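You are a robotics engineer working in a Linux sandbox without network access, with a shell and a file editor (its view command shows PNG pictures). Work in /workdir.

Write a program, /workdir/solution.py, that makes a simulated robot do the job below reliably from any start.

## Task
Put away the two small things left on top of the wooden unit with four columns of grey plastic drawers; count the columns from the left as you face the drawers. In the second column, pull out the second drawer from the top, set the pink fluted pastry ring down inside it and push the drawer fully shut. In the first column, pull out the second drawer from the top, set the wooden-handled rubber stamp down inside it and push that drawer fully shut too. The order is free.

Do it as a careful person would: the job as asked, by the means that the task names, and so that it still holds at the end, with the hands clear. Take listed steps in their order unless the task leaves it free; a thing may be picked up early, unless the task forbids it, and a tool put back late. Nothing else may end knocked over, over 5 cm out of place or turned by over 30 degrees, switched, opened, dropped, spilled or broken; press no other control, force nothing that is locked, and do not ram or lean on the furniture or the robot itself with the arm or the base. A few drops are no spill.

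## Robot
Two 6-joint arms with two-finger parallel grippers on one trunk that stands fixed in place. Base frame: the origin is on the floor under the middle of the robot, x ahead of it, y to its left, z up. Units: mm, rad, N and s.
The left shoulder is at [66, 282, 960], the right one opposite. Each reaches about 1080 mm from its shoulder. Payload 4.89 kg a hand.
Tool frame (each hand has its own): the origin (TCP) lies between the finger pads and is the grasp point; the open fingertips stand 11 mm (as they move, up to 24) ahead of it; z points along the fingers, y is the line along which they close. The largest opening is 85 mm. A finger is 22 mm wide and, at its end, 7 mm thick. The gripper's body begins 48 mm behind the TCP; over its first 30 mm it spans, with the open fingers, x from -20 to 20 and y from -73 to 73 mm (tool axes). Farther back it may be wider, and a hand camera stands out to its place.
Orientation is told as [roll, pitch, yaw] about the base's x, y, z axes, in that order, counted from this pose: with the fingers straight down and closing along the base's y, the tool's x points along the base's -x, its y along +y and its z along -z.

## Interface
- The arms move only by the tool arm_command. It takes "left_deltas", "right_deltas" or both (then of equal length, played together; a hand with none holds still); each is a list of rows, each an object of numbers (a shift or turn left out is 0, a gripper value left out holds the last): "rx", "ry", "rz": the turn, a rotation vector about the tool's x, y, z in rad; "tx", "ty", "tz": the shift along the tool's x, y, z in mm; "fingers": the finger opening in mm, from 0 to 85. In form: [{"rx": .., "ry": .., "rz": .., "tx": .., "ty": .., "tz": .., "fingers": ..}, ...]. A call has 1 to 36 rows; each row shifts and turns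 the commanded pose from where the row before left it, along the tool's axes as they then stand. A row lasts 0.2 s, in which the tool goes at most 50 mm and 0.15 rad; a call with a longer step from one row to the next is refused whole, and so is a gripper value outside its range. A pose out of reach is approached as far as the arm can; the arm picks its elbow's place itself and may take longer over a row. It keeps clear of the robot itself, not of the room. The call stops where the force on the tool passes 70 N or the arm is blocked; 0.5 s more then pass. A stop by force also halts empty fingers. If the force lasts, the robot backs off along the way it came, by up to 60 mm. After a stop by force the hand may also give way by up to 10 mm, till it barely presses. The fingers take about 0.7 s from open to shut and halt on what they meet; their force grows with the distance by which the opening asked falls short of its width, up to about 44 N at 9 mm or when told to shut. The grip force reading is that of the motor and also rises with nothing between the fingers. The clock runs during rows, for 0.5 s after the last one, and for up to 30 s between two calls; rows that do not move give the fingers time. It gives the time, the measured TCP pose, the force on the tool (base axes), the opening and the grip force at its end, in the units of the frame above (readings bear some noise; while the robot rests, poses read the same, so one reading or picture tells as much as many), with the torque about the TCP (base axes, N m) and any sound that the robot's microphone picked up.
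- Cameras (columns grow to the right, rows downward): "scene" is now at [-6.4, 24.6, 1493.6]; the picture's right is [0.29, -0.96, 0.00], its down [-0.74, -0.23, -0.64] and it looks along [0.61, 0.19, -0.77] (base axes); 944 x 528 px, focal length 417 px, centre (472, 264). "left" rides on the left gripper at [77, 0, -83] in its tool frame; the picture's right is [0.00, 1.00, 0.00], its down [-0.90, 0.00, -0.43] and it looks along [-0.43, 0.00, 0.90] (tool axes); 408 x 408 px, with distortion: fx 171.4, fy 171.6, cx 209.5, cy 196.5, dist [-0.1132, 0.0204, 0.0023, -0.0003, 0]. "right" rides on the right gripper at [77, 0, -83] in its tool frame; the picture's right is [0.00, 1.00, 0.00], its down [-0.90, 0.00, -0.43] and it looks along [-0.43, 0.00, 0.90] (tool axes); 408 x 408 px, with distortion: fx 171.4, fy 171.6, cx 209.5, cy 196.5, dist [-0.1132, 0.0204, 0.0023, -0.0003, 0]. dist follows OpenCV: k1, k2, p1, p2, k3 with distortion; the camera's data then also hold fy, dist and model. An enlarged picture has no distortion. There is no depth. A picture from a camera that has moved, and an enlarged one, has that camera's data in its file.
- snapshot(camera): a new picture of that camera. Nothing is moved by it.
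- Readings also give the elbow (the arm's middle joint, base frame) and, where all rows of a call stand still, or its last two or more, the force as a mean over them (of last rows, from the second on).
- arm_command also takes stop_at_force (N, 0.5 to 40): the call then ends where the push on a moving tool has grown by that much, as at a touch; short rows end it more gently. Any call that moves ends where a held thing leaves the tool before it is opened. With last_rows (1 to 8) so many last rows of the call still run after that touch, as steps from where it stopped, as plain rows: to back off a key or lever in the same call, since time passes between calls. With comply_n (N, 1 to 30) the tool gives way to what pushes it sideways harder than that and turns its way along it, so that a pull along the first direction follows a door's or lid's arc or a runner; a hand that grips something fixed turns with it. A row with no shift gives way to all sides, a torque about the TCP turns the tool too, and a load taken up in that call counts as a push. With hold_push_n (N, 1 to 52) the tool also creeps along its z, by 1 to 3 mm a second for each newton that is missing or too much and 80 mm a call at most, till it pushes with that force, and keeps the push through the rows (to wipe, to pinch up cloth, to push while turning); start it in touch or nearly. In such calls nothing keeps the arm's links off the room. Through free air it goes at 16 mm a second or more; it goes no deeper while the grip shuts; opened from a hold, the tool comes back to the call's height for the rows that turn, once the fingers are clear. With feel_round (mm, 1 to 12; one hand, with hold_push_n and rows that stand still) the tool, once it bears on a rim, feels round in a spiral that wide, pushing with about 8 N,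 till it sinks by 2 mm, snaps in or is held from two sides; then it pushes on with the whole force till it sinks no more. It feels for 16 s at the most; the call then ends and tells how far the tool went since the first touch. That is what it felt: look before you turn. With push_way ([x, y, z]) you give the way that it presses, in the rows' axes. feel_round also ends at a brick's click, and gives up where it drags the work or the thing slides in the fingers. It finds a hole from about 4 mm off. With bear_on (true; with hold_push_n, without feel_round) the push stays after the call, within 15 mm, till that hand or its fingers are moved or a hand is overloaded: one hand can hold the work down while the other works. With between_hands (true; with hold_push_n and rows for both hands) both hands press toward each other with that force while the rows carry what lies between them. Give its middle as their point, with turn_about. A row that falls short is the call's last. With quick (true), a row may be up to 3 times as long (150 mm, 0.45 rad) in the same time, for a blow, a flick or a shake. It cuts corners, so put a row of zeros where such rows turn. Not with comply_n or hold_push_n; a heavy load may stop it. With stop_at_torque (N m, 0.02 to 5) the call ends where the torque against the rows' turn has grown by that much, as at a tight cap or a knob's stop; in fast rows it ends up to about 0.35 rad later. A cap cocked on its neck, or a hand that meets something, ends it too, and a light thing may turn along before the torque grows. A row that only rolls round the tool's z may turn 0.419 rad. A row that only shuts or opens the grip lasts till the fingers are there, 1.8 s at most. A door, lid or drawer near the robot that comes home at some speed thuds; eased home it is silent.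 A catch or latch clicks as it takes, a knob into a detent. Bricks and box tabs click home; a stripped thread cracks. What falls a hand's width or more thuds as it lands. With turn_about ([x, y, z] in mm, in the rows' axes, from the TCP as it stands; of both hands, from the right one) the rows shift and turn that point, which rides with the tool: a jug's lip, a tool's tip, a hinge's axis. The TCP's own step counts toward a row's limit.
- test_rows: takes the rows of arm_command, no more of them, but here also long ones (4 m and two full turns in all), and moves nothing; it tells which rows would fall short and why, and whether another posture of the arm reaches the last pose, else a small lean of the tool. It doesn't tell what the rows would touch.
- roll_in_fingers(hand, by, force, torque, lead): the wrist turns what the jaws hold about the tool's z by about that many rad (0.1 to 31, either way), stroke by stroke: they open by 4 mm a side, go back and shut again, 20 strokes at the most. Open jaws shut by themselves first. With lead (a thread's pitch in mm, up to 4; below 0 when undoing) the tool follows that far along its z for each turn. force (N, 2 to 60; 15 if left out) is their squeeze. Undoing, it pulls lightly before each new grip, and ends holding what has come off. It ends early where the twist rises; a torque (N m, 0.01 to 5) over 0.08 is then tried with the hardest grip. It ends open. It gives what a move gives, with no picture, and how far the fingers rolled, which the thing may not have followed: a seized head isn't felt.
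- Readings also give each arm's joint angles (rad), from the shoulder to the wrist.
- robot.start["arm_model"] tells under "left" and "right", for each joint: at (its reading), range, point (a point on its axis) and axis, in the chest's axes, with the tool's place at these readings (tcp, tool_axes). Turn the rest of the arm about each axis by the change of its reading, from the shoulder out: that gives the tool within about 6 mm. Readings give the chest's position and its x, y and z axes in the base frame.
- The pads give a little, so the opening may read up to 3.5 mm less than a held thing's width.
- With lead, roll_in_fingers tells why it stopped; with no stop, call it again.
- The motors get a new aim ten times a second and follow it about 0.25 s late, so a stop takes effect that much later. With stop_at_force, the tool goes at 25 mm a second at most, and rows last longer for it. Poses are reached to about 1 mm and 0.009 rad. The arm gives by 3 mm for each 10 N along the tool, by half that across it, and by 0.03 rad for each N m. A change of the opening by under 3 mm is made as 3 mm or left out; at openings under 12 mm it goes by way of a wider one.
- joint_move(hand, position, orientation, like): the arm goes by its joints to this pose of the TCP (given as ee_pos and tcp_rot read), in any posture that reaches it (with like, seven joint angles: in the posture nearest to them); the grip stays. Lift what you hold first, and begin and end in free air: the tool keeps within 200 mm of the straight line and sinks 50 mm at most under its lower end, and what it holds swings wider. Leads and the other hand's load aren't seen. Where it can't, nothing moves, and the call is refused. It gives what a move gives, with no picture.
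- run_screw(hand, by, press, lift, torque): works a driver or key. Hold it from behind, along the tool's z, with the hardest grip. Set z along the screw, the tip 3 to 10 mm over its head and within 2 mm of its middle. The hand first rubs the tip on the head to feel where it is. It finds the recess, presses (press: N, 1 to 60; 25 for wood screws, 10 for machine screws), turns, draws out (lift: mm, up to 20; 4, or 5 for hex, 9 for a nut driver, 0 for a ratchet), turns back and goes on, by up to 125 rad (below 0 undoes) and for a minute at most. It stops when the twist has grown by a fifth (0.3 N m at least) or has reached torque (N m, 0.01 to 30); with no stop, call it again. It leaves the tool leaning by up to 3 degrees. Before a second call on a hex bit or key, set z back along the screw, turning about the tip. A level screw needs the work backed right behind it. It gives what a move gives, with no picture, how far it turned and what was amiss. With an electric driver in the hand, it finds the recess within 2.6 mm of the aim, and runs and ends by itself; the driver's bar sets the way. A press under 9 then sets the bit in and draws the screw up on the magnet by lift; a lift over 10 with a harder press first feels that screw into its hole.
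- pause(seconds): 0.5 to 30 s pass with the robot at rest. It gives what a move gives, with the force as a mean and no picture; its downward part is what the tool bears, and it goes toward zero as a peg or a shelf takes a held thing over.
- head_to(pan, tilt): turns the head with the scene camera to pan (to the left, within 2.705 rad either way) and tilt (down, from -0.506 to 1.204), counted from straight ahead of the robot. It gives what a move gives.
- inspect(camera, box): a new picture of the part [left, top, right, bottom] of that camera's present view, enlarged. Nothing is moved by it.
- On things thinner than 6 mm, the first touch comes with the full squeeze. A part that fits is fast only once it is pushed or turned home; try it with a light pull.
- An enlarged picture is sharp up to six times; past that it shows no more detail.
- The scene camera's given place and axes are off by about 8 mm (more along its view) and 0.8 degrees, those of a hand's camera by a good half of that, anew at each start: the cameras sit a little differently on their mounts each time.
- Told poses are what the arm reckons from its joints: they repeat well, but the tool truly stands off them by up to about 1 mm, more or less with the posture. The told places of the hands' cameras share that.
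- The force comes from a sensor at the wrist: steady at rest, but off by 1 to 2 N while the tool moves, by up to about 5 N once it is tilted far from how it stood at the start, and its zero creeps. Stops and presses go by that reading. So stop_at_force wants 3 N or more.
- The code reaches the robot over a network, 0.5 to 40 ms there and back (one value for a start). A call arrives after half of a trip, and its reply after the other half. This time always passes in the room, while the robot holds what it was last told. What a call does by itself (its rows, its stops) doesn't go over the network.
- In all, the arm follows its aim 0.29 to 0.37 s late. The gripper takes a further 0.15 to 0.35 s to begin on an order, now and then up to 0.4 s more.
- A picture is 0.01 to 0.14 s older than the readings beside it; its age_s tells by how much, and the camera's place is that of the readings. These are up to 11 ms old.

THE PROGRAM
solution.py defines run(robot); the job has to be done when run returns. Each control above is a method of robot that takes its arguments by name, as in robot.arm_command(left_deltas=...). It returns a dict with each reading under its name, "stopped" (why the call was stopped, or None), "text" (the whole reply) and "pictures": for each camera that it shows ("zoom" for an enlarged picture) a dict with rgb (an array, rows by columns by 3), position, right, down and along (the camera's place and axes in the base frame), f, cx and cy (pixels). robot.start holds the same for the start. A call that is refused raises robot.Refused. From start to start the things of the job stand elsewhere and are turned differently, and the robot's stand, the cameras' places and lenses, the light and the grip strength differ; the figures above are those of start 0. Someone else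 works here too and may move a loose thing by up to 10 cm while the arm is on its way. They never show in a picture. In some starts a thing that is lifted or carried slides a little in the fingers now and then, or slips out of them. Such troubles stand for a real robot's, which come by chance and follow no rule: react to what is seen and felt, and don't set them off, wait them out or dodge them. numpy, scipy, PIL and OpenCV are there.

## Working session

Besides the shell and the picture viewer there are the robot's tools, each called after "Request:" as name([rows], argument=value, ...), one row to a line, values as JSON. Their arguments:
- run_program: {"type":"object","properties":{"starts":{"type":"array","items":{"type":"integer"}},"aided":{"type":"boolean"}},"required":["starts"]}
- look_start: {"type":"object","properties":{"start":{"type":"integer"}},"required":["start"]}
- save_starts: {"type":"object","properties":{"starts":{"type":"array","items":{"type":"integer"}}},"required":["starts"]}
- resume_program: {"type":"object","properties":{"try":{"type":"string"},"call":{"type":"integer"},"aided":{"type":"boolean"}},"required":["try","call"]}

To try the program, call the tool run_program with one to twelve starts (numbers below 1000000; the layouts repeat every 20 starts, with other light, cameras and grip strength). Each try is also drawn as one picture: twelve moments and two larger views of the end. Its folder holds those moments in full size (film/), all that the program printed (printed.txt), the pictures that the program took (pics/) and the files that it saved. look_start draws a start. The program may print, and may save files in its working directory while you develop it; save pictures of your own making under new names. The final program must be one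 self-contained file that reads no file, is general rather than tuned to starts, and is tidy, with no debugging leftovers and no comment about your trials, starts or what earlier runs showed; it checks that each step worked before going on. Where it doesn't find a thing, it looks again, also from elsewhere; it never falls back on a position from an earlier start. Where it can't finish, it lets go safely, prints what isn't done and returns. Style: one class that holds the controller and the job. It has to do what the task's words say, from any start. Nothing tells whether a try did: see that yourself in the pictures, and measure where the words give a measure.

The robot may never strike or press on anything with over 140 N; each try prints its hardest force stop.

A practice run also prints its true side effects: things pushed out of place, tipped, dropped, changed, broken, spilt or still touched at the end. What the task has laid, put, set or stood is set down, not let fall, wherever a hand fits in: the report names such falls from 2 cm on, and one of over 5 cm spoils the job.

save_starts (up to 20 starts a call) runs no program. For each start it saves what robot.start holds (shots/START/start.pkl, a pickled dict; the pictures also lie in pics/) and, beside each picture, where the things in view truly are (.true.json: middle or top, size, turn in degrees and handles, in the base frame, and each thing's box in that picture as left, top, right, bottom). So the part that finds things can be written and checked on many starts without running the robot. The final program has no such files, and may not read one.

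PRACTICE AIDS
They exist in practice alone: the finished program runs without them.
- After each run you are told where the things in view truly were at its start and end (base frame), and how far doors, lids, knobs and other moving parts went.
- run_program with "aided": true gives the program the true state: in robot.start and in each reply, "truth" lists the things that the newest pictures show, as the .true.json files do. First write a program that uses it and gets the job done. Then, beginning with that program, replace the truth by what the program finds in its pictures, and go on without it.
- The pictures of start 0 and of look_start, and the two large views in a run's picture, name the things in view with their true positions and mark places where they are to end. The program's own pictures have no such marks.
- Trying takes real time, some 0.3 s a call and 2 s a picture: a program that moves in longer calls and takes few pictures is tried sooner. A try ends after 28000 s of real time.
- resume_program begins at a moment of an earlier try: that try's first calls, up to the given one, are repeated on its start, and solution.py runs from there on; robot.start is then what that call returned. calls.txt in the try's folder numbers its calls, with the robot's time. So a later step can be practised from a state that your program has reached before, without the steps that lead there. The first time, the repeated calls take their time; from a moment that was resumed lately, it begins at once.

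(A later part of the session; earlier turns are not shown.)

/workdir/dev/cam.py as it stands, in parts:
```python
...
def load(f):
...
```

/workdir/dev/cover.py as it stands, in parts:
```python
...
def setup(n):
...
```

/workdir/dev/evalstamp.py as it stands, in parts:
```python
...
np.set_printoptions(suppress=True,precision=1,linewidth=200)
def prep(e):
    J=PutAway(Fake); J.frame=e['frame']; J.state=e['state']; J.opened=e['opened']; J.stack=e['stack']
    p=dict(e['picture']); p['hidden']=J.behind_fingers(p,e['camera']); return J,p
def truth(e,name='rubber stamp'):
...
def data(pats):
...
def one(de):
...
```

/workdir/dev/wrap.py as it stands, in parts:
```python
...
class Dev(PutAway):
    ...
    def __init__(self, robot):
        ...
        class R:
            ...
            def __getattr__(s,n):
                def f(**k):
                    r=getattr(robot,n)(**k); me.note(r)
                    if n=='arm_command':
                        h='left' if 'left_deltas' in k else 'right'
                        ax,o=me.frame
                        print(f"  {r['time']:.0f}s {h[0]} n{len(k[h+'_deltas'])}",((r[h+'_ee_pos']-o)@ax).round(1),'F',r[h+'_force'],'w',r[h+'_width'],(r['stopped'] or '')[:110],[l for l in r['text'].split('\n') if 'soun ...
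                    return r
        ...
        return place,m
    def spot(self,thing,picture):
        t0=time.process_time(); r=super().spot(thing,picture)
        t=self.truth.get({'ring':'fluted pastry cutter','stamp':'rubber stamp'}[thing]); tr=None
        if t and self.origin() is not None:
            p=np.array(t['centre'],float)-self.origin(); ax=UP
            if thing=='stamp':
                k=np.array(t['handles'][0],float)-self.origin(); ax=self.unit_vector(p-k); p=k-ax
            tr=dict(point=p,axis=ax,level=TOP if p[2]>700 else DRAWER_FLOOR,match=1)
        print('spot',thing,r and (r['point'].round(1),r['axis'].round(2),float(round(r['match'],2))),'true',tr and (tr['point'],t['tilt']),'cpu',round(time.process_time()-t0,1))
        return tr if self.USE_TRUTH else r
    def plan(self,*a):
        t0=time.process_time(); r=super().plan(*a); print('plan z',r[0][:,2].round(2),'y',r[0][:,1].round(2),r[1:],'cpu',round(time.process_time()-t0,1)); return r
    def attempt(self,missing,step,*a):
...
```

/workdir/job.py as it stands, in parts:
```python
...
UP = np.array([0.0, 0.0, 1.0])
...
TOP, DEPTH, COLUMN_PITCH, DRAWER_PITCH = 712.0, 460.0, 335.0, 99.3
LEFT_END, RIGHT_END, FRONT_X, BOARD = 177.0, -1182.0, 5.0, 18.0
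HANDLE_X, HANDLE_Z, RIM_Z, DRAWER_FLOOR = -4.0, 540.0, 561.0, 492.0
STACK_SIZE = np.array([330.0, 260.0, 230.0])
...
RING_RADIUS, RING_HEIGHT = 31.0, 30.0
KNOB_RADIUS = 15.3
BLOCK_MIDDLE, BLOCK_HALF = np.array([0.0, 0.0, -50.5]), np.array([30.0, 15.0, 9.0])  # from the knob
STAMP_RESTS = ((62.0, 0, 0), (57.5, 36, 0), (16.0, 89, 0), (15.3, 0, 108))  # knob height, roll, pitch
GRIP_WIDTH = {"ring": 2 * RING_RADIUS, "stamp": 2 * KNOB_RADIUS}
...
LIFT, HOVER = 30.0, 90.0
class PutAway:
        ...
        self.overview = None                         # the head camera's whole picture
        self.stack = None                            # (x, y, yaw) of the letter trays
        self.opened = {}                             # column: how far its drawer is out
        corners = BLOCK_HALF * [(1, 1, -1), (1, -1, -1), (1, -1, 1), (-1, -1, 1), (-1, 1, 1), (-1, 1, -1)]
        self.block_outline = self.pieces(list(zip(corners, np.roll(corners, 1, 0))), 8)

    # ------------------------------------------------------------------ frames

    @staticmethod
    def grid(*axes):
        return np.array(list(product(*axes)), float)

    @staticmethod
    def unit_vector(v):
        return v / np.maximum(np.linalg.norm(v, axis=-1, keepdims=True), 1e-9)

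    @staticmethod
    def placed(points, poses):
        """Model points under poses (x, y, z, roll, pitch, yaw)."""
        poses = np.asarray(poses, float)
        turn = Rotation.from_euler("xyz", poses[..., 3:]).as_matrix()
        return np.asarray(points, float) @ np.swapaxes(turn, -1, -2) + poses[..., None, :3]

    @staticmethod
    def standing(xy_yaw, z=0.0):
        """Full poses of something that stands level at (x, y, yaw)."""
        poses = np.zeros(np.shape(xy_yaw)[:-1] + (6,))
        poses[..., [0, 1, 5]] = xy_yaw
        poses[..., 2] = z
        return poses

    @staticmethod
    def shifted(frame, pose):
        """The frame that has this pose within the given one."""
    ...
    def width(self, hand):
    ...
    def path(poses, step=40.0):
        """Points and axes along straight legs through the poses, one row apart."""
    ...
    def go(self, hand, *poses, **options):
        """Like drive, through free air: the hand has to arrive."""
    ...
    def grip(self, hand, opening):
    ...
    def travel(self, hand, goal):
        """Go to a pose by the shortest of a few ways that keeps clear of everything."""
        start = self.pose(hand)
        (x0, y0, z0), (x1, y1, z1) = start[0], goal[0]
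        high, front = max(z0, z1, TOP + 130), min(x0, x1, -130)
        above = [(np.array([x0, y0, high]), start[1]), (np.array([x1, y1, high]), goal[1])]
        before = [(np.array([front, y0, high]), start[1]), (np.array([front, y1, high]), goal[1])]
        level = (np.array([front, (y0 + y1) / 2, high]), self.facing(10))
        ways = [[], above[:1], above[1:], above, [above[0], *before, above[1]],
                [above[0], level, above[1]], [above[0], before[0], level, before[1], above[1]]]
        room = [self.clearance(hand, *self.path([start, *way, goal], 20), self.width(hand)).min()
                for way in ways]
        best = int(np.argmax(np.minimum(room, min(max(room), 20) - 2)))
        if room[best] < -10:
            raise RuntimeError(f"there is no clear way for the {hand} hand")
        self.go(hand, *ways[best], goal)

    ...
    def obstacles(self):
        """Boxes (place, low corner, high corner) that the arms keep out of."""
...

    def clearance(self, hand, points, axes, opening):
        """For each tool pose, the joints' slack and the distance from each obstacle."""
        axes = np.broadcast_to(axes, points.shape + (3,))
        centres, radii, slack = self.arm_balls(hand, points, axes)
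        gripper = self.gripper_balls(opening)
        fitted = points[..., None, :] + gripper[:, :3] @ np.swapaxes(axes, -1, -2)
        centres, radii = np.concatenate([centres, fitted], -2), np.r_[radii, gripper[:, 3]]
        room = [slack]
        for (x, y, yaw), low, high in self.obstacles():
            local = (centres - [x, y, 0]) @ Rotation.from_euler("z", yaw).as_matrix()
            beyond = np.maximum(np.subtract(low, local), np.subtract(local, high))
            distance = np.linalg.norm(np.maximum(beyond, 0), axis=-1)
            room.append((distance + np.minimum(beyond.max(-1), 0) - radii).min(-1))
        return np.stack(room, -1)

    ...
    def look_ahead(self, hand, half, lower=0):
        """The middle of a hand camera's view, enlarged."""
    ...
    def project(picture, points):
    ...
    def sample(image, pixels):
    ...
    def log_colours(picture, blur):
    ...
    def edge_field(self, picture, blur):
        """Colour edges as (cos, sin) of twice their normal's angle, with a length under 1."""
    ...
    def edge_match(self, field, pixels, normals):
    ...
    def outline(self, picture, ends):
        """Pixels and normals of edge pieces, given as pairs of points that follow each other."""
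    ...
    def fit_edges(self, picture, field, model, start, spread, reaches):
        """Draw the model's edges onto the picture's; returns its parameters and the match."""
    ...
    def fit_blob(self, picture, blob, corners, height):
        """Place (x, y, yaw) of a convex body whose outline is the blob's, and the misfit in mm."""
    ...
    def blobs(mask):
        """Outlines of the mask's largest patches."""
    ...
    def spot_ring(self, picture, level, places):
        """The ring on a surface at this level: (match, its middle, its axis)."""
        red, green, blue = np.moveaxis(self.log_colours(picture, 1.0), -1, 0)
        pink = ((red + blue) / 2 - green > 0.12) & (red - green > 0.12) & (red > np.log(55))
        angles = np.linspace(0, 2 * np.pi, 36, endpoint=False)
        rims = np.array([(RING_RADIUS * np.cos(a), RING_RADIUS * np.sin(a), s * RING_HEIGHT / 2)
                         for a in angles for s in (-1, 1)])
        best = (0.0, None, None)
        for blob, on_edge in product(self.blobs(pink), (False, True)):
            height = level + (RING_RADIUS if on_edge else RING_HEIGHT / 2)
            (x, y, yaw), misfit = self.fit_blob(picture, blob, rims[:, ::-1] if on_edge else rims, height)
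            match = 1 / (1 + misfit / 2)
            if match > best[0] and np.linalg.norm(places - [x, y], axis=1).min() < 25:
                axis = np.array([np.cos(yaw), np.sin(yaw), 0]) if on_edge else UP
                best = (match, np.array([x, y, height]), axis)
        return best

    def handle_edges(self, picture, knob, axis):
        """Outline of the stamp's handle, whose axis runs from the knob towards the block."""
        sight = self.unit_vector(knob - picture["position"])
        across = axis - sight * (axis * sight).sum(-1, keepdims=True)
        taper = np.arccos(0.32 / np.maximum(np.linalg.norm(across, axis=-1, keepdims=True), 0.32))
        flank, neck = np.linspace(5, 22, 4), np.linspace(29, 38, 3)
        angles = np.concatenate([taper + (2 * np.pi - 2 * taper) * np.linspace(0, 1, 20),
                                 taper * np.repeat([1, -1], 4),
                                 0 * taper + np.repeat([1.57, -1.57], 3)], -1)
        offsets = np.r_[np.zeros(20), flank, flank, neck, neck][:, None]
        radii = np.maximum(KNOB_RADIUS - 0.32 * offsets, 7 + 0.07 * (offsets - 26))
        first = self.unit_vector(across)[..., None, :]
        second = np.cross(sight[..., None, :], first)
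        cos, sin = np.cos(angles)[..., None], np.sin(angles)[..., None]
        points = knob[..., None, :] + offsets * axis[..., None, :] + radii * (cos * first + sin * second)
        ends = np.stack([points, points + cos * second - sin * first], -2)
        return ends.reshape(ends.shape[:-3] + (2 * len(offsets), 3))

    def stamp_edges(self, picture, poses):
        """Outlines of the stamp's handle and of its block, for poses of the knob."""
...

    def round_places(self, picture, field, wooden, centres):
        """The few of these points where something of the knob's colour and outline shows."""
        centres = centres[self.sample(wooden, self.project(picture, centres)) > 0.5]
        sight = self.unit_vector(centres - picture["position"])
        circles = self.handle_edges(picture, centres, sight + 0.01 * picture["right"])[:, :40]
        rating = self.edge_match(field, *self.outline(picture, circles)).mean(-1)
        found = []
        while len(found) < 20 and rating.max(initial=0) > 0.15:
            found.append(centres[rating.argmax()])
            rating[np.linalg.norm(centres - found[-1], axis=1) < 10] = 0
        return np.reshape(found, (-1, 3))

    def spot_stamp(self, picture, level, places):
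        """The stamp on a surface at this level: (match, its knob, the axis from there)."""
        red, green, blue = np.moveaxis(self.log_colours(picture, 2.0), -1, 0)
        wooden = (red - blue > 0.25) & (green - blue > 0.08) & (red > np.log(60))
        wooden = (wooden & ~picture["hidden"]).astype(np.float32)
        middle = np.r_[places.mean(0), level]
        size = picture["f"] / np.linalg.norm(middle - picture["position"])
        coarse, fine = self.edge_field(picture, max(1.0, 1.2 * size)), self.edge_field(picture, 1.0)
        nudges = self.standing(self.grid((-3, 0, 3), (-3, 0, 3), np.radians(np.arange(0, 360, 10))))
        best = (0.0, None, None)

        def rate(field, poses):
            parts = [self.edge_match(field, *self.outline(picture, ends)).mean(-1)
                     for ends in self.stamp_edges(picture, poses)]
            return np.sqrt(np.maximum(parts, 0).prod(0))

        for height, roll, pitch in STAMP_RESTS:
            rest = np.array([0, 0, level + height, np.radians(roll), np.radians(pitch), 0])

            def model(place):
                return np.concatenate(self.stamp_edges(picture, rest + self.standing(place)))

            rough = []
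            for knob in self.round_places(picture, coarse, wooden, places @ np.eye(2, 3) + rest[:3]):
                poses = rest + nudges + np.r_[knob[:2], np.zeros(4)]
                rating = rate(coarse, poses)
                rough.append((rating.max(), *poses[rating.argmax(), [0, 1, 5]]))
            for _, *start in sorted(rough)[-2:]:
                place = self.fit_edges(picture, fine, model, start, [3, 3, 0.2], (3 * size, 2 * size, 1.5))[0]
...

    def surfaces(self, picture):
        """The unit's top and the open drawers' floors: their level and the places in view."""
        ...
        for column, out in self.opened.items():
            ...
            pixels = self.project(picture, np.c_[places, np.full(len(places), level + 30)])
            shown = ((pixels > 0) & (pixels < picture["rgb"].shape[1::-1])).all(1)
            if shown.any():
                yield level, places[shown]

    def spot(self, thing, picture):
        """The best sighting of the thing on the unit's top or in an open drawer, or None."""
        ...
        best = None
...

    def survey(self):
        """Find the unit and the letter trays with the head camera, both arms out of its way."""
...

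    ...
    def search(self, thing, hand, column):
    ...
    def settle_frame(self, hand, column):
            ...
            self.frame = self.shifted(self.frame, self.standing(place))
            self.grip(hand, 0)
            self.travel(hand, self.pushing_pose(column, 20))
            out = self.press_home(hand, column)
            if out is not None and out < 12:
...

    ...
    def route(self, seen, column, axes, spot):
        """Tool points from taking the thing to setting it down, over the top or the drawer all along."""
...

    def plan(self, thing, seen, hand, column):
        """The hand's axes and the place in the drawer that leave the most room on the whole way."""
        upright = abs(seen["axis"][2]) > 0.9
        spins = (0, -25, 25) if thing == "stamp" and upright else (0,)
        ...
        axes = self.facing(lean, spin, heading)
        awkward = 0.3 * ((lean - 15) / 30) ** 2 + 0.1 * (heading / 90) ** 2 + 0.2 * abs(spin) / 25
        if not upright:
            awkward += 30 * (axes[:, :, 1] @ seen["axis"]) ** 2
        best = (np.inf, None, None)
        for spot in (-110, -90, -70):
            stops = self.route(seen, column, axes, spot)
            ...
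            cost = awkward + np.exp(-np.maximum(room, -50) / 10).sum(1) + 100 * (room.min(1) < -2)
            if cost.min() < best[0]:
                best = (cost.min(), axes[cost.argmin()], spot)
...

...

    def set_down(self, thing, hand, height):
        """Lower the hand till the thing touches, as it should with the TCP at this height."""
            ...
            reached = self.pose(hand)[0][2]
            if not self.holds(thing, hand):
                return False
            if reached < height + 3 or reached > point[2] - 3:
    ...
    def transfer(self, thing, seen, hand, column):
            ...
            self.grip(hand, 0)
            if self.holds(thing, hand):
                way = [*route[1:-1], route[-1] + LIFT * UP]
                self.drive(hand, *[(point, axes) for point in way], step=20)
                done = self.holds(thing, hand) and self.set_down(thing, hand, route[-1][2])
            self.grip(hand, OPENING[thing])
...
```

```bash
cd /workdir && python - <<'EOF'
s=open('job.py').read()
def rep(a,b):
    global s
    assert s.count(a)==1,(s.count(a),a)
    s=s.replace(a,b)
def between(a,b,new):
    global s
    i=s.index(a); j=s.index(b,i); s=s[:i]+new+s[j:]
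rep("np.array([0.0, 0.0, -50.5]), np.array([30.0, 15.0, 9.0])","np.array([0.0, 0.0, -50.3]), np.array([29.8, 14.4, 8.4])")
rep("KNOB_RADIUS = 15.3","KNOB_RADIUS = 15.4")
between('    def round_places','    def surfaces','''    def round_places(self, picture, field, wooden, centres):
        """The few of these points where something of the knob's colour and outline shows."""
        centres = centres[self.sample(wooden, self.project(picture, centres)) > 0.5]
        sight = self.unit_vector(centres - picture["position"])
        circles = self.handle_edges(picture, centres, sight + 0.01 * picture["right"])[:, :40]
        rating = self.edge_match(field, *self.outline(picture, circles)).mean(-1)
        rating *= self.plain_wood(picture, wooden, centres, circles) ** 2
        found = []
        while len(found) < 12 and rating.max(initial=0) > 0.12:
            found.append(centres[rating.argmax()])
            rating[np.linalg.norm(centres - found[-1], axis=1) < 10] = 0
        return np.reshape(found, (-1, 3))

    def plain_wood(self, picture, wooden, knobs, edges):
        """The share of a knob's face that has the look of smooth, light wood."""
        rim = edges[..., :40:2, :] - knobs[..., None, :]
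        inside = knobs[..., None, :] + np.concatenate([0.35 * rim, 0.7 * rim], -2)
        return self.sample(wooden, self.project(picture, inside)).mean(-1)

    def spot_stamp(self, picture, level, places):
        """The stamp on a surface at this level: (match, its knob, the axis from there)."""
        size = picture["f"] / np.linalg.norm(np.r_[places.mean(0), level] - picture["position"])
        blur = max(1.0, 1.2 * size)
        coarse, fine = self.edge_field(picture, blur), self.edge_field(picture, 1.0)
        red, green, blue = np.moveaxis(self.log_colours(picture, 1.0), -1, 0)
        wooden = ((red - blue > 0.25) & (green - blue > 0.08) & (red - green > 0.06) & (red > np.log(60))
                  & (np.hypot(*np.gradient(green)) * size < 0.08) & ~picture["hidden"]).astype(np.float32)
        nudges = self.standing(self.grid((-3, 0, 3), (-3, 0, 3), np.radians(np.arange(0, 360, 10))))
        best = (0.0, None, None)

        def rate(poses):
            handle, block = self.stamp_edges(picture, poses)
            parts = [self.edge_match(coarse, *self.outline(picture, ends)).mean(-1) for ends in (handle, block)]
            return np.sqrt(np.maximum(parts, 0).prod(0)) * self.plain_wood(picture, wooden, poses[..., :3], handle)

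        for height, roll, pitch in STAMP_RESTS:
            rest = np.array([0, 0, level + height, np.radians(roll), np.radians(pitch), 0])

            def model(place):
                return np.concatenate(self.stamp_edges(picture, rest + self.standing(place)))

            rough = []
            for knob in self.round_places(picture, coarse, wooden, places @ np.eye(2, 3) + rest[:3]):
                poses = rest + nudges + np.r_[knob[:2], np.zeros(4)]
                rating = rate(poses)
                rough.append((rating.max(), *poses[rating.argmax(), [0, 1, 5]]))
            for _, *start in sorted(rough)[-2:]:
                place = self.fit_edges(picture, fine, model, start, [3, 3, 0.2], (3 * size, 2 * size, 1.5))[0]
                pose = rest + self.standing(place)
                match = rate(pose)
                if match > best[0]:
                    best = (match, pose[:3], Rotation.from_euler("xyz", pose[3:]).apply(-UP))
        return best

''')
open('job.py','w').write(s)
EOF
export OMP_NUM_THREADS=1 OPENBLAS_NUM_THREADS=1; time python dev/evalstamp.py 'runs/006*' 'runs/007*' 'runs/008*'; python dev/showstamp.py
```

```text
184
true 131 [28. 34. 39. 41. 42. 46. 46. 46. 46. 48. 48. 48. 49. 49. 50. 50. 50. 51. 51. 51. 51. 51. 51. 51. 52.] median 0.592492544774272
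false 184 [37. 38. 38. 38. 38. 39. 39. 39. 40. 40. 40. 40. 40. 40. 41. 41. 42. 42. 42. 44. 46. 48. 49. 51. 53.] 0.3118865586650855
time 1.1024848585543425
101 008_start24 scene T 0.28 err 13.3 ang 60 F 0.19 [-197.   61.  508.]
109 008_start24 left T 0.48 err 2.3 ang 24 F 0.26 [134. -40. 728.]
122 008_start24 left T 0.39 err 7.7 ang 7 F 0.00 [ -47.3 -103.7  508. ]
128 008_start24 left T 0.34 err 1.9 ang 2 F 0.35 [124.6 -16.2 728. ]
132 008_start24 left T 0.41 err 0.7 ang 2 F 0.34 [126.8 -52.6 728. ]
135 008_start24 left T 0.60 err 2.2 ang 20 F 0.38 [126.8 -52.6 728. ]
158 008_start31 left T 0.70 err 5.2 ang 3 F 0.17 [-191.9  -60.7  506.7]
178 008_start37 left T 0.42 err 4.6 ang 6 F 0.30 [ 137.3 -115.7  728. ]
real	1m43.161s
user	3m18.965s
sys	0m3.183s
```

View /tmp/o.png

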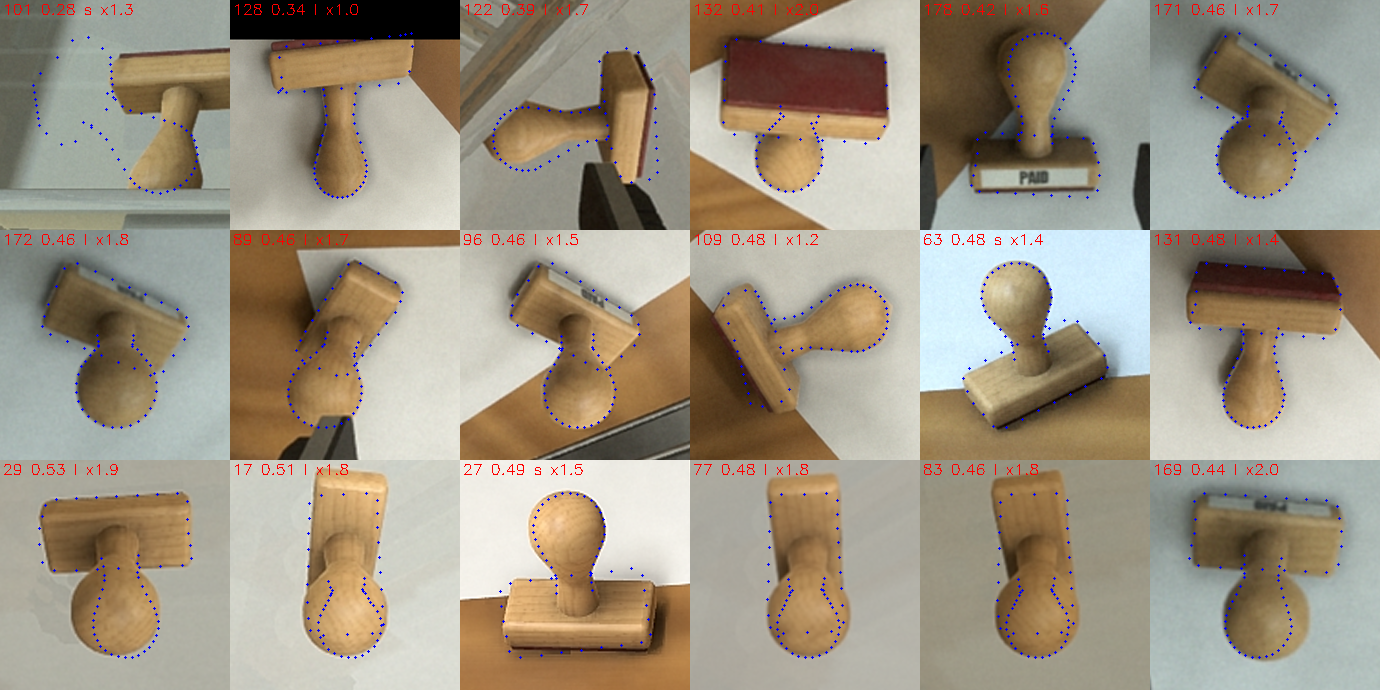

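```bash
cd /workdir && cat > dev/falselevel.py <<'EOF'
import sys; sys.path.insert(0,'/workdir/dev')
from evalstamp import *
def two(de):
    d,e=de; J,p=prep(e); tr=truth(e)
    if tr:
        m=p['hidden'].astype(np.uint8)
        for t,r in ((0,22),(25,20),(50,38)):
            q=tr[0]+t*tr[1]; z=(q-p['position'])@p['along']
            if z>30: cv2.circle(m,tuple(int(v) for v in np.clip(J.project(p,q),-9999,9999)),int(r*p['f']/z),1,-1)
        p['hidden']=m>0
    a=max([J.spot_stamp(p,l,pl) for l,pl in J.surfaces(p)],key=lambda r:r[0],default=(0,None,None))
    return d,e['camera'],tr,None,a,0
if __name__=='__main__':
    D=data(sys.argv[1:])
    with Pool(2) as P: R=P.map(two,D,chunksize=4)
    R0=pickle.load(open('/tmp/stamp_eval.pkl','rb'))[1]
    R=[r[:3]+(q[3],)+r[4:] for r,q in zip(R,R0)]
    pickle.dump((D,R),open('/tmp/stamp_eval.pkl','wb'))
    F=np.array([r[4][0] for r in R]); print((np.sort(F)[-30:]*100).round())
EOF
export OMP_NUM_THREADS=1 OPENBLAS_NUM_THREADS=1; python dev/falselevel.py 'runs/006*' 'runs/007*' 'runs/008*'; sed -i 's/^ims=.*/ims=([crop(i,3) for i in T] if len(sys.argv)<2 else [])+[crop(i,4) for i in F]/' dev/showstamp.py; python dev/showstamp.py f
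```

```text
[33. 33. 33. 34. 34. 34. 34. 34. 34. 34. 34. 34. 34. 34. 34. 34. 35. 35. 35. 36. 36. 36. 38. 38. 38. 38. 39. 39. 40. 42.]
```

View /tmp/o.png

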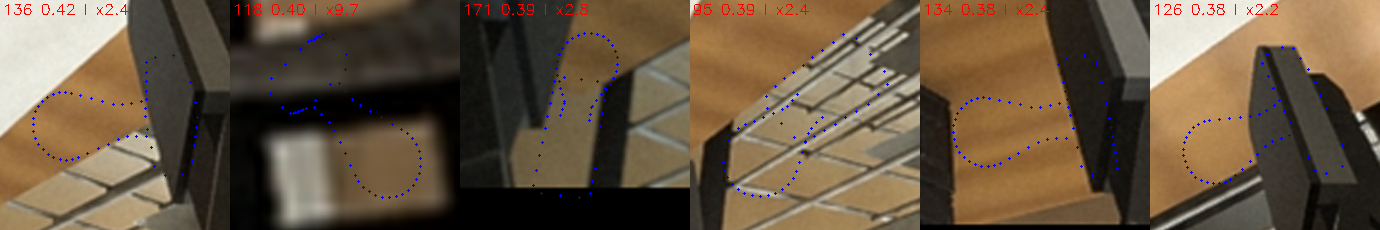

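```bash
cd /workdir && cp job.py dev/job_v2.py && python - <<'EOF'
s=open('job.py').read()
def rep(a,b):
    global s
    assert s.count(a)==1,(s.count(a),a)
    s=s.replace(a,b)
rep('''        coarse, fine = self.edge_field(picture, blur), self.edge_field(picture, 1.0)
''','''        coarse, fine = [np.where(picture["hidden"], 0, self.edge_field(picture, b)) for b in (blur, 1.0)]
''')
rep('''            parts = [self.edge_match(coarse, *self.outline(picture, ends)).mean(-1) for ends in (handle, block)]
            return np.sqrt(np.maximum(parts, 0).prod(0)) * self.plain_wood(picture, wooden, poses[..., :3], handle)
''','''            parts = [self.edge_match(coarse, *self.outline(picture, ends)).mean(-1)
                     for ends in (handle, handle[..., 12:28, :], block)]
            return np.cbrt(np.maximum(parts, 0).prod(0)) * self.plain_wood(picture, wooden, poses[..., :3], handle)
''')
rep('''            shown = ((pixels > 0) & (pixels < picture["rgb"].shape[1::-1])).all(1)
''','''            near = np.linalg.norm(places - picture["position"][:2], axis=1) < 1.5 * picture["f"]
            shown = near & ((pixels > 0) & (pixels < picture["rgb"].shape[1::-1])).all(1)
''')
open('job.py','w').write(s)
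EOF
export OMP_NUM_THREADS=1 OPENBLAS_NUM_THREADS=1; python dev/evalstamp.py 'runs/006*' 'runs/007*' 'runs/008*'; python dev/falselevel.py 'runs/006*' 'runs/007*' 'runs/008*'; python - <<'EOF'
import pickle
D,R=pickle.load(open('/tmp/stamp_eval.pkl','rb'))
print(sorted({(e['camera'],round(e['picture']['f'])) for d,e in D}))
EOF
```

```text
184
true 131 [33. 34. 36. 39. 43. 44. 45. 48. 50. 51. 51. 52. 52. 52. 52. 53. 53. 53. 53. 53. 53. 54. 55. 55. 55.] median 0.6521268530507668
false 184 [44. 44. 45. 45. 45. 45. 45. 45. 46. 46. 47. 48. 49. 49. 50. 50. 50. 51. 51. 53. 54. 54. 56. 57. 57.] 0.3584430862531326
time 0.9739036598931188
58 007_start3 left T 0.51 err 60.2 ang 108 F 0.48 [ 142. -109.  774.]
89 008_start24 left T 0.44 err 51.1 ang 108 F 0.44 [109. -87. 774.]
101 008_start24 scene T 0.34 err 13.3 ang 60 F 0.27 [-197.   61.  508.]
122 008_start24 left T 0.33 err 7.8 ang 7 F 0.00 [ -47.3 -103.7  508. ]
135 008_start24 left T 0.69 err 2.6 ang 20 F 0.45 [126.8 -52.6 728. ]
154 008_start31 left T 0.43 err 4.0 ang 2 F 0.38 [123.6  78.9 728. ]
158 008_start31 left T 0.70 err 5.6 ang 2 F 0.10 [-191.9  -60.7  506.7]
161 008_start31 scene T 0.39 err 3.7 ang 1 F 0.00 [-191.9  -60.7  506.7]
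175 008_start37 left T 0.45 err 4.7 ang 5 F 0.25 [ 137.3 -115.7  728. ]
176 008_start37 left T 0.59 err 4.1 ang 18 F 0.26 [ 137.3 -115.7  728. ]
178 008_start37 left T 0.36 err 4.5 ang 5 F 0.29 [ 137.3 -115.7  728. ]
[38. 38. 38. 38. 38. 39. 39. 39. 39. 39. 39. 39. 39. 39. 40. 40. 40. 40. 40. 41. 41. 41. 41. 41. 41. 42. 42. 42. 43. 45.]
[('left', 281), ('right', 281), ('scene', 1632), ('scene', 1644), ('scene', 1700), ('scene', 1704), ('scene', 1716), ('scene', 1717), ('scene', 1726), ('scene', 1743), ('scene', 1745), ('scene', 1751), ('scene', 1761), ('scene', 1770), ('scene', 1787), ('scene', 1789), ('scene', 1797), ('scene', 1821), ('scene', 1827), ('scene', 1828), ('scene', 1833), ('scene', 1837), ('scene', 1849), ('scene', 1893), ('scene', 1901), ('scene', 1910), ('scene', 1912), ('scene', 1918), ('scene', 2000)]
```

```bash
cd /workdir && python - <<'EOF'
s=open('job.py').read()
def rep(a,b):
    global s
    assert s.count(a)==1,(s.count(a),a)
    s=s.replace(a,b)
rep('''            parts = [self.edge_match(coarse, *self.outline(picture, ends)).mean(-1)
                     for ends in (handle, handle[..., 12:28, :], block)]
            return np.cbrt(np.maximum(parts, 0).prod(0)) * self.plain_wood(picture, wooden, poses[..., :3], handle)
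''','''            parts = [self.edge_match(coarse, *self.outline(picture, ends)).mean(-1) for ends in (handle, block)]
            return np.sqrt(np.maximum(parts, 0).prod(0)) * self.plain_wood(picture, wooden, poses[..., :3], handle)
''')
open('job.py','w').write(s)
EOF
export OMP_NUM_THREADS=1 OPENBLAS_NUM_THREADS=1; python dev/evalstamp.py 'runs/006*' 'runs/007*' 'runs/008*'; python dev/falselevel.py 'runs/006*' 'runs/007*' 'runs/008*'; python - <<'EOF'
import pickle,numpy as np
D,R=pickle.load(open('/tmp/stamp_eval.pkl','rb'))
for cam in ('scene','left'):
  print(cam,np.sort([r[3][0] for (d,e),r in zip(D,R) if r[3] and e['camera']==cam and '008' not in d]).round(2))
EOF
```

```text
184
true 131 [28. 33. 38. 41. 42. 46. 46. 46. 46. 48. 48. 49. 49. 50. 50. 50. 50. 51. 51. 51. 51. 51. 51. 51. 51.] median 0.5902732288613048
false 184 [36. 36. 37. 38. 38. 38. 38. 38. 39. 39. 39. 40. 40. 40. 41. 41. 41. 42. 42. 44. 46. 48. 49. 51. 53.] 0.3074018966059559
time 1.3655139376287875
101 008_start24 scene T 0.28 err 13.3 ang 60 F 0.19 [-197.   61.  508.]
109 008_start24 left T 0.48 err 2.3 ang 24 F 0.28 [134. -40. 728.]
122 008_start24 left T 0.38 err 7.8 ang 7 F 0.00 [ -47.3 -103.7  508. ]
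128 008_start24 left T 0.33 err 2.2 ang 2 F 0.35 [124.6 -16.2 728. ]
132 008_start24 left T 0.41 err 0.6 ang 1 F 0.36 [126.8 -52.6 728. ]
135 008_start24 left T 0.60 err 2.2 ang 20 F 0.38 [126.8 -52.6 728. ]
158 008_start31 left T 0.70 err 5.2 ang 3 F 0.10 [-191.9  -60.7  506.7]
178 008_start37 left T 0.42 err 4.6 ang 6 F 0.30 [ 137.3 -115.7  728. ]
[32. 32. 32. 32. 32. 33. 33. 33. 33. 33. 33. 33. 33. 33. 33. 34. 34. 34. 34. 34. 34. 35. 36. 36. 36. 36. 38. 38. 38. 39.]
scene [0.48 0.5  0.51 0.52 0.52 0.54 0.55 0.55 0.56 0.57 0.6  0.63 0.63 0.66]
left [0.5  0.51 0.54 0.55 0.57 0.57 0.58 0.58 0.58 0.59 0.6  0.61 0.62 0.62
 0.63 0.63 0.63 0.63 0.65 0.65 0.65 0.66 0.66 0.66 0.66 0.67 0.67]
```

```bash
cd /workdir && python - <<'EOF'
s=open('job.py').read()
def rep(a,b):
    global s
    assert s.count(a)==1,(s.count(a),a)
    s=s.replace(a,b)
def between(a,b,new):
    global s
    i=s.index(a); j=s.index(b,i); s=s[:i]+new+s[j:]
# travel with headroom
between('        room = [self.clearance(hand, *self.path([start','        self.go(hand, *ways[best], goal)','''        paths = [self.path([start, *way, goal], 20) for way in ways]
        rooms = [self.clearance(hand, *path, self.width(hand), headroom=85) for path in paths]
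        wanted = np.minimum(rooms[0][[0, -1]].min(0), 20)
        best = int(np.argmax([min((room - wanted).min(), -3) for room in rooms]))
        if rooms[best][:, :-1].min() < -10:
            raise RuntimeError(f"there is no clear way for the {hand} hand")
''')
rep('''    def clearance(self, hand, points, axes, opening):
        """For each tool pose, the joints' slack and the distance from each obstacle."""
''','''    def clearance(self, hand, points, axes, opening, headroom=0):
        """For each tool pose, the joints' slack and the distance from each obstacle.

        With headroom, the last entry is the distance from things of that height on the unit.
        """
        boxes = self.obstacles()
        if headroom:
            boxes.append((np.zeros(3), (0, RIGHT_END, TOP), (DEPTH, LEFT_END, TOP + headroom)))
''')
rep("for (x, y, yaw), low, high in self.obstacles():","for (x, y, yaw), low, high in boxes:")
# generators
between('        best = (0.0, None, None)\n        for blob, on_edge','    def handle_edges','''        for blob, on_edge in product(self.blobs(pink), (False, True)):
            height = level + (RING_RADIUS if on_edge else RING_HEIGHT / 2)
            (x, y, yaw), misfit = self.fit_blob(picture, blob, rims[:, ::-1] if on_edge else rims, height)
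            if np.linalg.norm(places - [x, y], axis=1).min() < 25:
                axis = np.array([np.cos(yaw), np.sin(yaw), 0]) if on_edge else UP
                yield 1 / (1 + misfit / 2), np.array([x, y, height]), axis

''')
rep('"""The ring on a surface at this level: (match, its middle, its axis)."""','"""Likely rings on a surface at this level, as (match, middle, axis)."""')
rep('"""The stamp on a surface at this level: (match, its knob, the axis from there)."""','"""Likely stamps on a surface at this level, as (match, knob, axis from there)."""')
rep('''        best = (0.0, None, None)

        def rate''','''
        def rate''')
rep('''                match = rate(pose)
                if match > best[0]:
                    best = (match, pose[:3], Rotation.from_euler("xyz", pose[3:]).apply(-UP))
        return best
''','''                yield rate(pose), pose[:3], Rotation.from_euler("xyz", pose[3:]).apply(-UP)
''')
between('    def spot(self','    def survey','''    @staticmethod
    def agree(one, other, within=12):
        return bool(one and other and np.linalg.norm(one["point"] - other["point"]) < within
                    and abs(one["axis"] @ other["axis"]) > 0.93)

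    def spot(self, thing, picture, expected=None):
        """The best sighting of the thing on the unit's top or in an open drawer, or None."""
        find = self.spot_ring if thing == "ring" else self.spot_stamp
        least, best = 0.43, None
        for level, places in self.surfaces(picture):
            for match, point, axis in find(picture, level, places):
                seen = {"point": point, "axis": axis, "level": level, "match": match}
                match += 0.1 * self.agree(seen, expected, 18)
                if match > least:
                    least, best = match, seen
        return best

''')
rep('''    def plan(self, thing, seen, hand, column):
        """The hand's axes and the place in the drawer that leave the most room on the whole way."""
''','''    def plan(self, thing, seen, hand, column, bearing=0):
        """The hand's axes and the place in the drawer that leave the most room on the whole way."""
''')
rep("0.1 * (heading / 90) ** 2","0.3 * ((heading - bearing) / 90) ** 2")
rep('''        best = (np.inf, None, None)
        for spot in''','''        least, best = 100, None
        for spot in''')
between('            if cost.min() < best[0]:','    def set_down','''            if cost.min() < least:
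                least, best = cost.min(), (axes[cost.argmin()], spot)
        return best

    def close_in(self, thing, seen, hand, column):
        """Bring the hand over the thing until a look from there finds it in place."""
        bearings = [0, 70, -70]
        for _ in range(9):
            plan, now = self.plan(thing, seen, hand, column, bearings[0]), None
            if plan:
                axes, spot = plan
                self.travel(hand, (self.route(seen, column, axes, spot)[0] - HOVER * axes[:, 2], axes))
                now = self.spot(thing, self.look_ahead(hand, 110, lower=-20), seen)
                if self.agree(now, seen):
                    return axes, self.route(now, column, axes, spot)
            if not now:
                now = self.search(thing, hand, column)
                if not plan and self.agree(now, seen):
                    raise RuntimeError(f"the {hand} hand cannot get at it")
                bearings.append(bearings.pop(0))
            seen = now
        raise RuntimeError("it was not found where it had been seen")

    def holds(self, hand):
        return self.width(hand) > 8 and self.state[f"{hand}_finger_force"] > 8

''')
rep("def set_down(self, thing, hand, height)","def set_down(self, hand, height)")
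rep('''            if not self.holds(thing, hand):
                return False''','''            if not self.holds(hand):
                return False''')
rep('''            self.grip(hand, 0)
            if self.holds(thing, hand):
''','''            if abs(self.grip(hand, 0) - GRIP_WIDTH[thing]) < 4.5:
''')
rep("done = self.holds(thing, hand) and self.set_down(thing, hand, route[-1][2])","done = self.holds(hand) and self.set_down(hand, route[-1][2])")
rep('''        if self.holds(thing, hand):
            self.set_down(thing, hand, DRAWER_FLOOR + 25)''','''        if self.holds(hand):
            self.set_down(hand, DRAWER_FLOOR + 25)''')
open('job.py','w').write(s)
w=open('dev/wrap.py').read()
w=w.replace("def spot(self,thing,picture):","def spot(self,thing,picture,*a):").replace("super().spot(thing,picture)","super().spot(thing,picture,*a)")
w=w.replace("print('plan z',r[0][:,2].round(2),'y',r[0][:,1].round(2),r[1:],","print('plan z',r and (r[0][:,2].round(2),'y',r[0][:,1].round(2),r[1:]),")
w=w.replace("'w',r[h+'_width'],","'w',r[h+'_width'],r[h+'_finger_force'],")
open('dev/wrap.py','w').write(w)
e=open('dev/evalstamp.py').read()
e=e.replace("def prep(e):","def bestof(g): return max(g,key=lambda r:r[0],default=(0,None,None))\ndef prep(e):")
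import re
e=re.sub(r"J\.spot_stamp\((p,level,places(\[~?near\])?)\)",r"bestof(J.spot_stamp(\1))",e)
open('dev/evalstamp.py','w').write(e)
e=open('dev/falselevel.py').read().replace("J.spot_stamp(p,l,pl)","bestof(J.spot_stamp(p,l,pl))"); open('dev/falselevel.py','w').write(e)
EOF
cat > dev/cover2.py <<'EOF'
import sys; sys.path.insert(0,'/workdir/dev')
from cover import *
def job(n):
    J,T,o=setup(n); rng=np.random.default_rng(n); out=[]
    for thing,name,hand,col in (('ring','fluted pastry cutter','right',1),('stamp','rubber stamp','left',0)):
        J.opened={col:237}; c=np.array(T[name]['centre'])-o; bad=[]; k=0
        while k<(8 if thing=='ring' else 12):
            a=rng.uniform(0,6.28); p=c[:2]+rng.uniform(60,100)*np.array([np.cos(a),np.sin(a)])
            loc=Rotation.from_euler('z',-J.stack[2]).apply(np.r_[p-J.stack[:2],0])[:2]
            if p[0]<25 or p[1]>150 or np.linalg.norm(np.maximum(abs(loc)-STACK_SIZE[:2]/2,0))<36: continue
            k+=1
            seen=dict(point=np.r_[p,727 if thing=='ring' else 774],axis=UP,level=TOP)
            if J.plan(thing,seen,hand,col) is None: bad.append(tuple(p.round().astype(int).tolist()))
        out.append(bad)
    return n,o,out
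if __name__=='__main__':
    with Pool(2) as P:
        for r in P.map(job,range(20)): print(*r)
EOF
export OMP_NUM_THREADS=1 OPENBLAS_NUM_THREADS=1; time python dev/cover2.py
```

```text
0 [770. 278.   0.] [[], []]
1 [770. 328.   0.] [[], []]
2 [770. 178.   0.] [[], [(323, -95)]]
3 [720. 278.   0.] [[], []]
4 [720. 328.   0.] [[], []]
5 [770. 278.   0.] [[], [(333, -137), (321, -132), (311, -137)]]
6 [720. 228.   0.] [[], []]
7 [820. 278.   0.] [[], []]
8 [770. 228.   0.] [[], []]
9 [720. 378.   0.] [[], []]
10 [820. 278.   0.] [[], []]
11 [720. 178.   0.] [[], []]
12 [870. 328.   0.] [[], []]
13 [820. 328.   0.] [[], []]
14 [720. 328.   0.] [[], []]
15 [820. 378.   0.] [[], []]
16 [820. 228.   0.] [[], []]
17 [720. 278.   0.] [[], []]
18 [820. 278.   0.] [[], []]
19 [670. 228.   0.] [[], []]
real	3m32.360s
user	6m12.057s
sys	0m13.651s
```

```bash
cd /workdir && cat job.py dev/wrap.py > solution.py && python -c "import solution"
```

```text
(no output)
```

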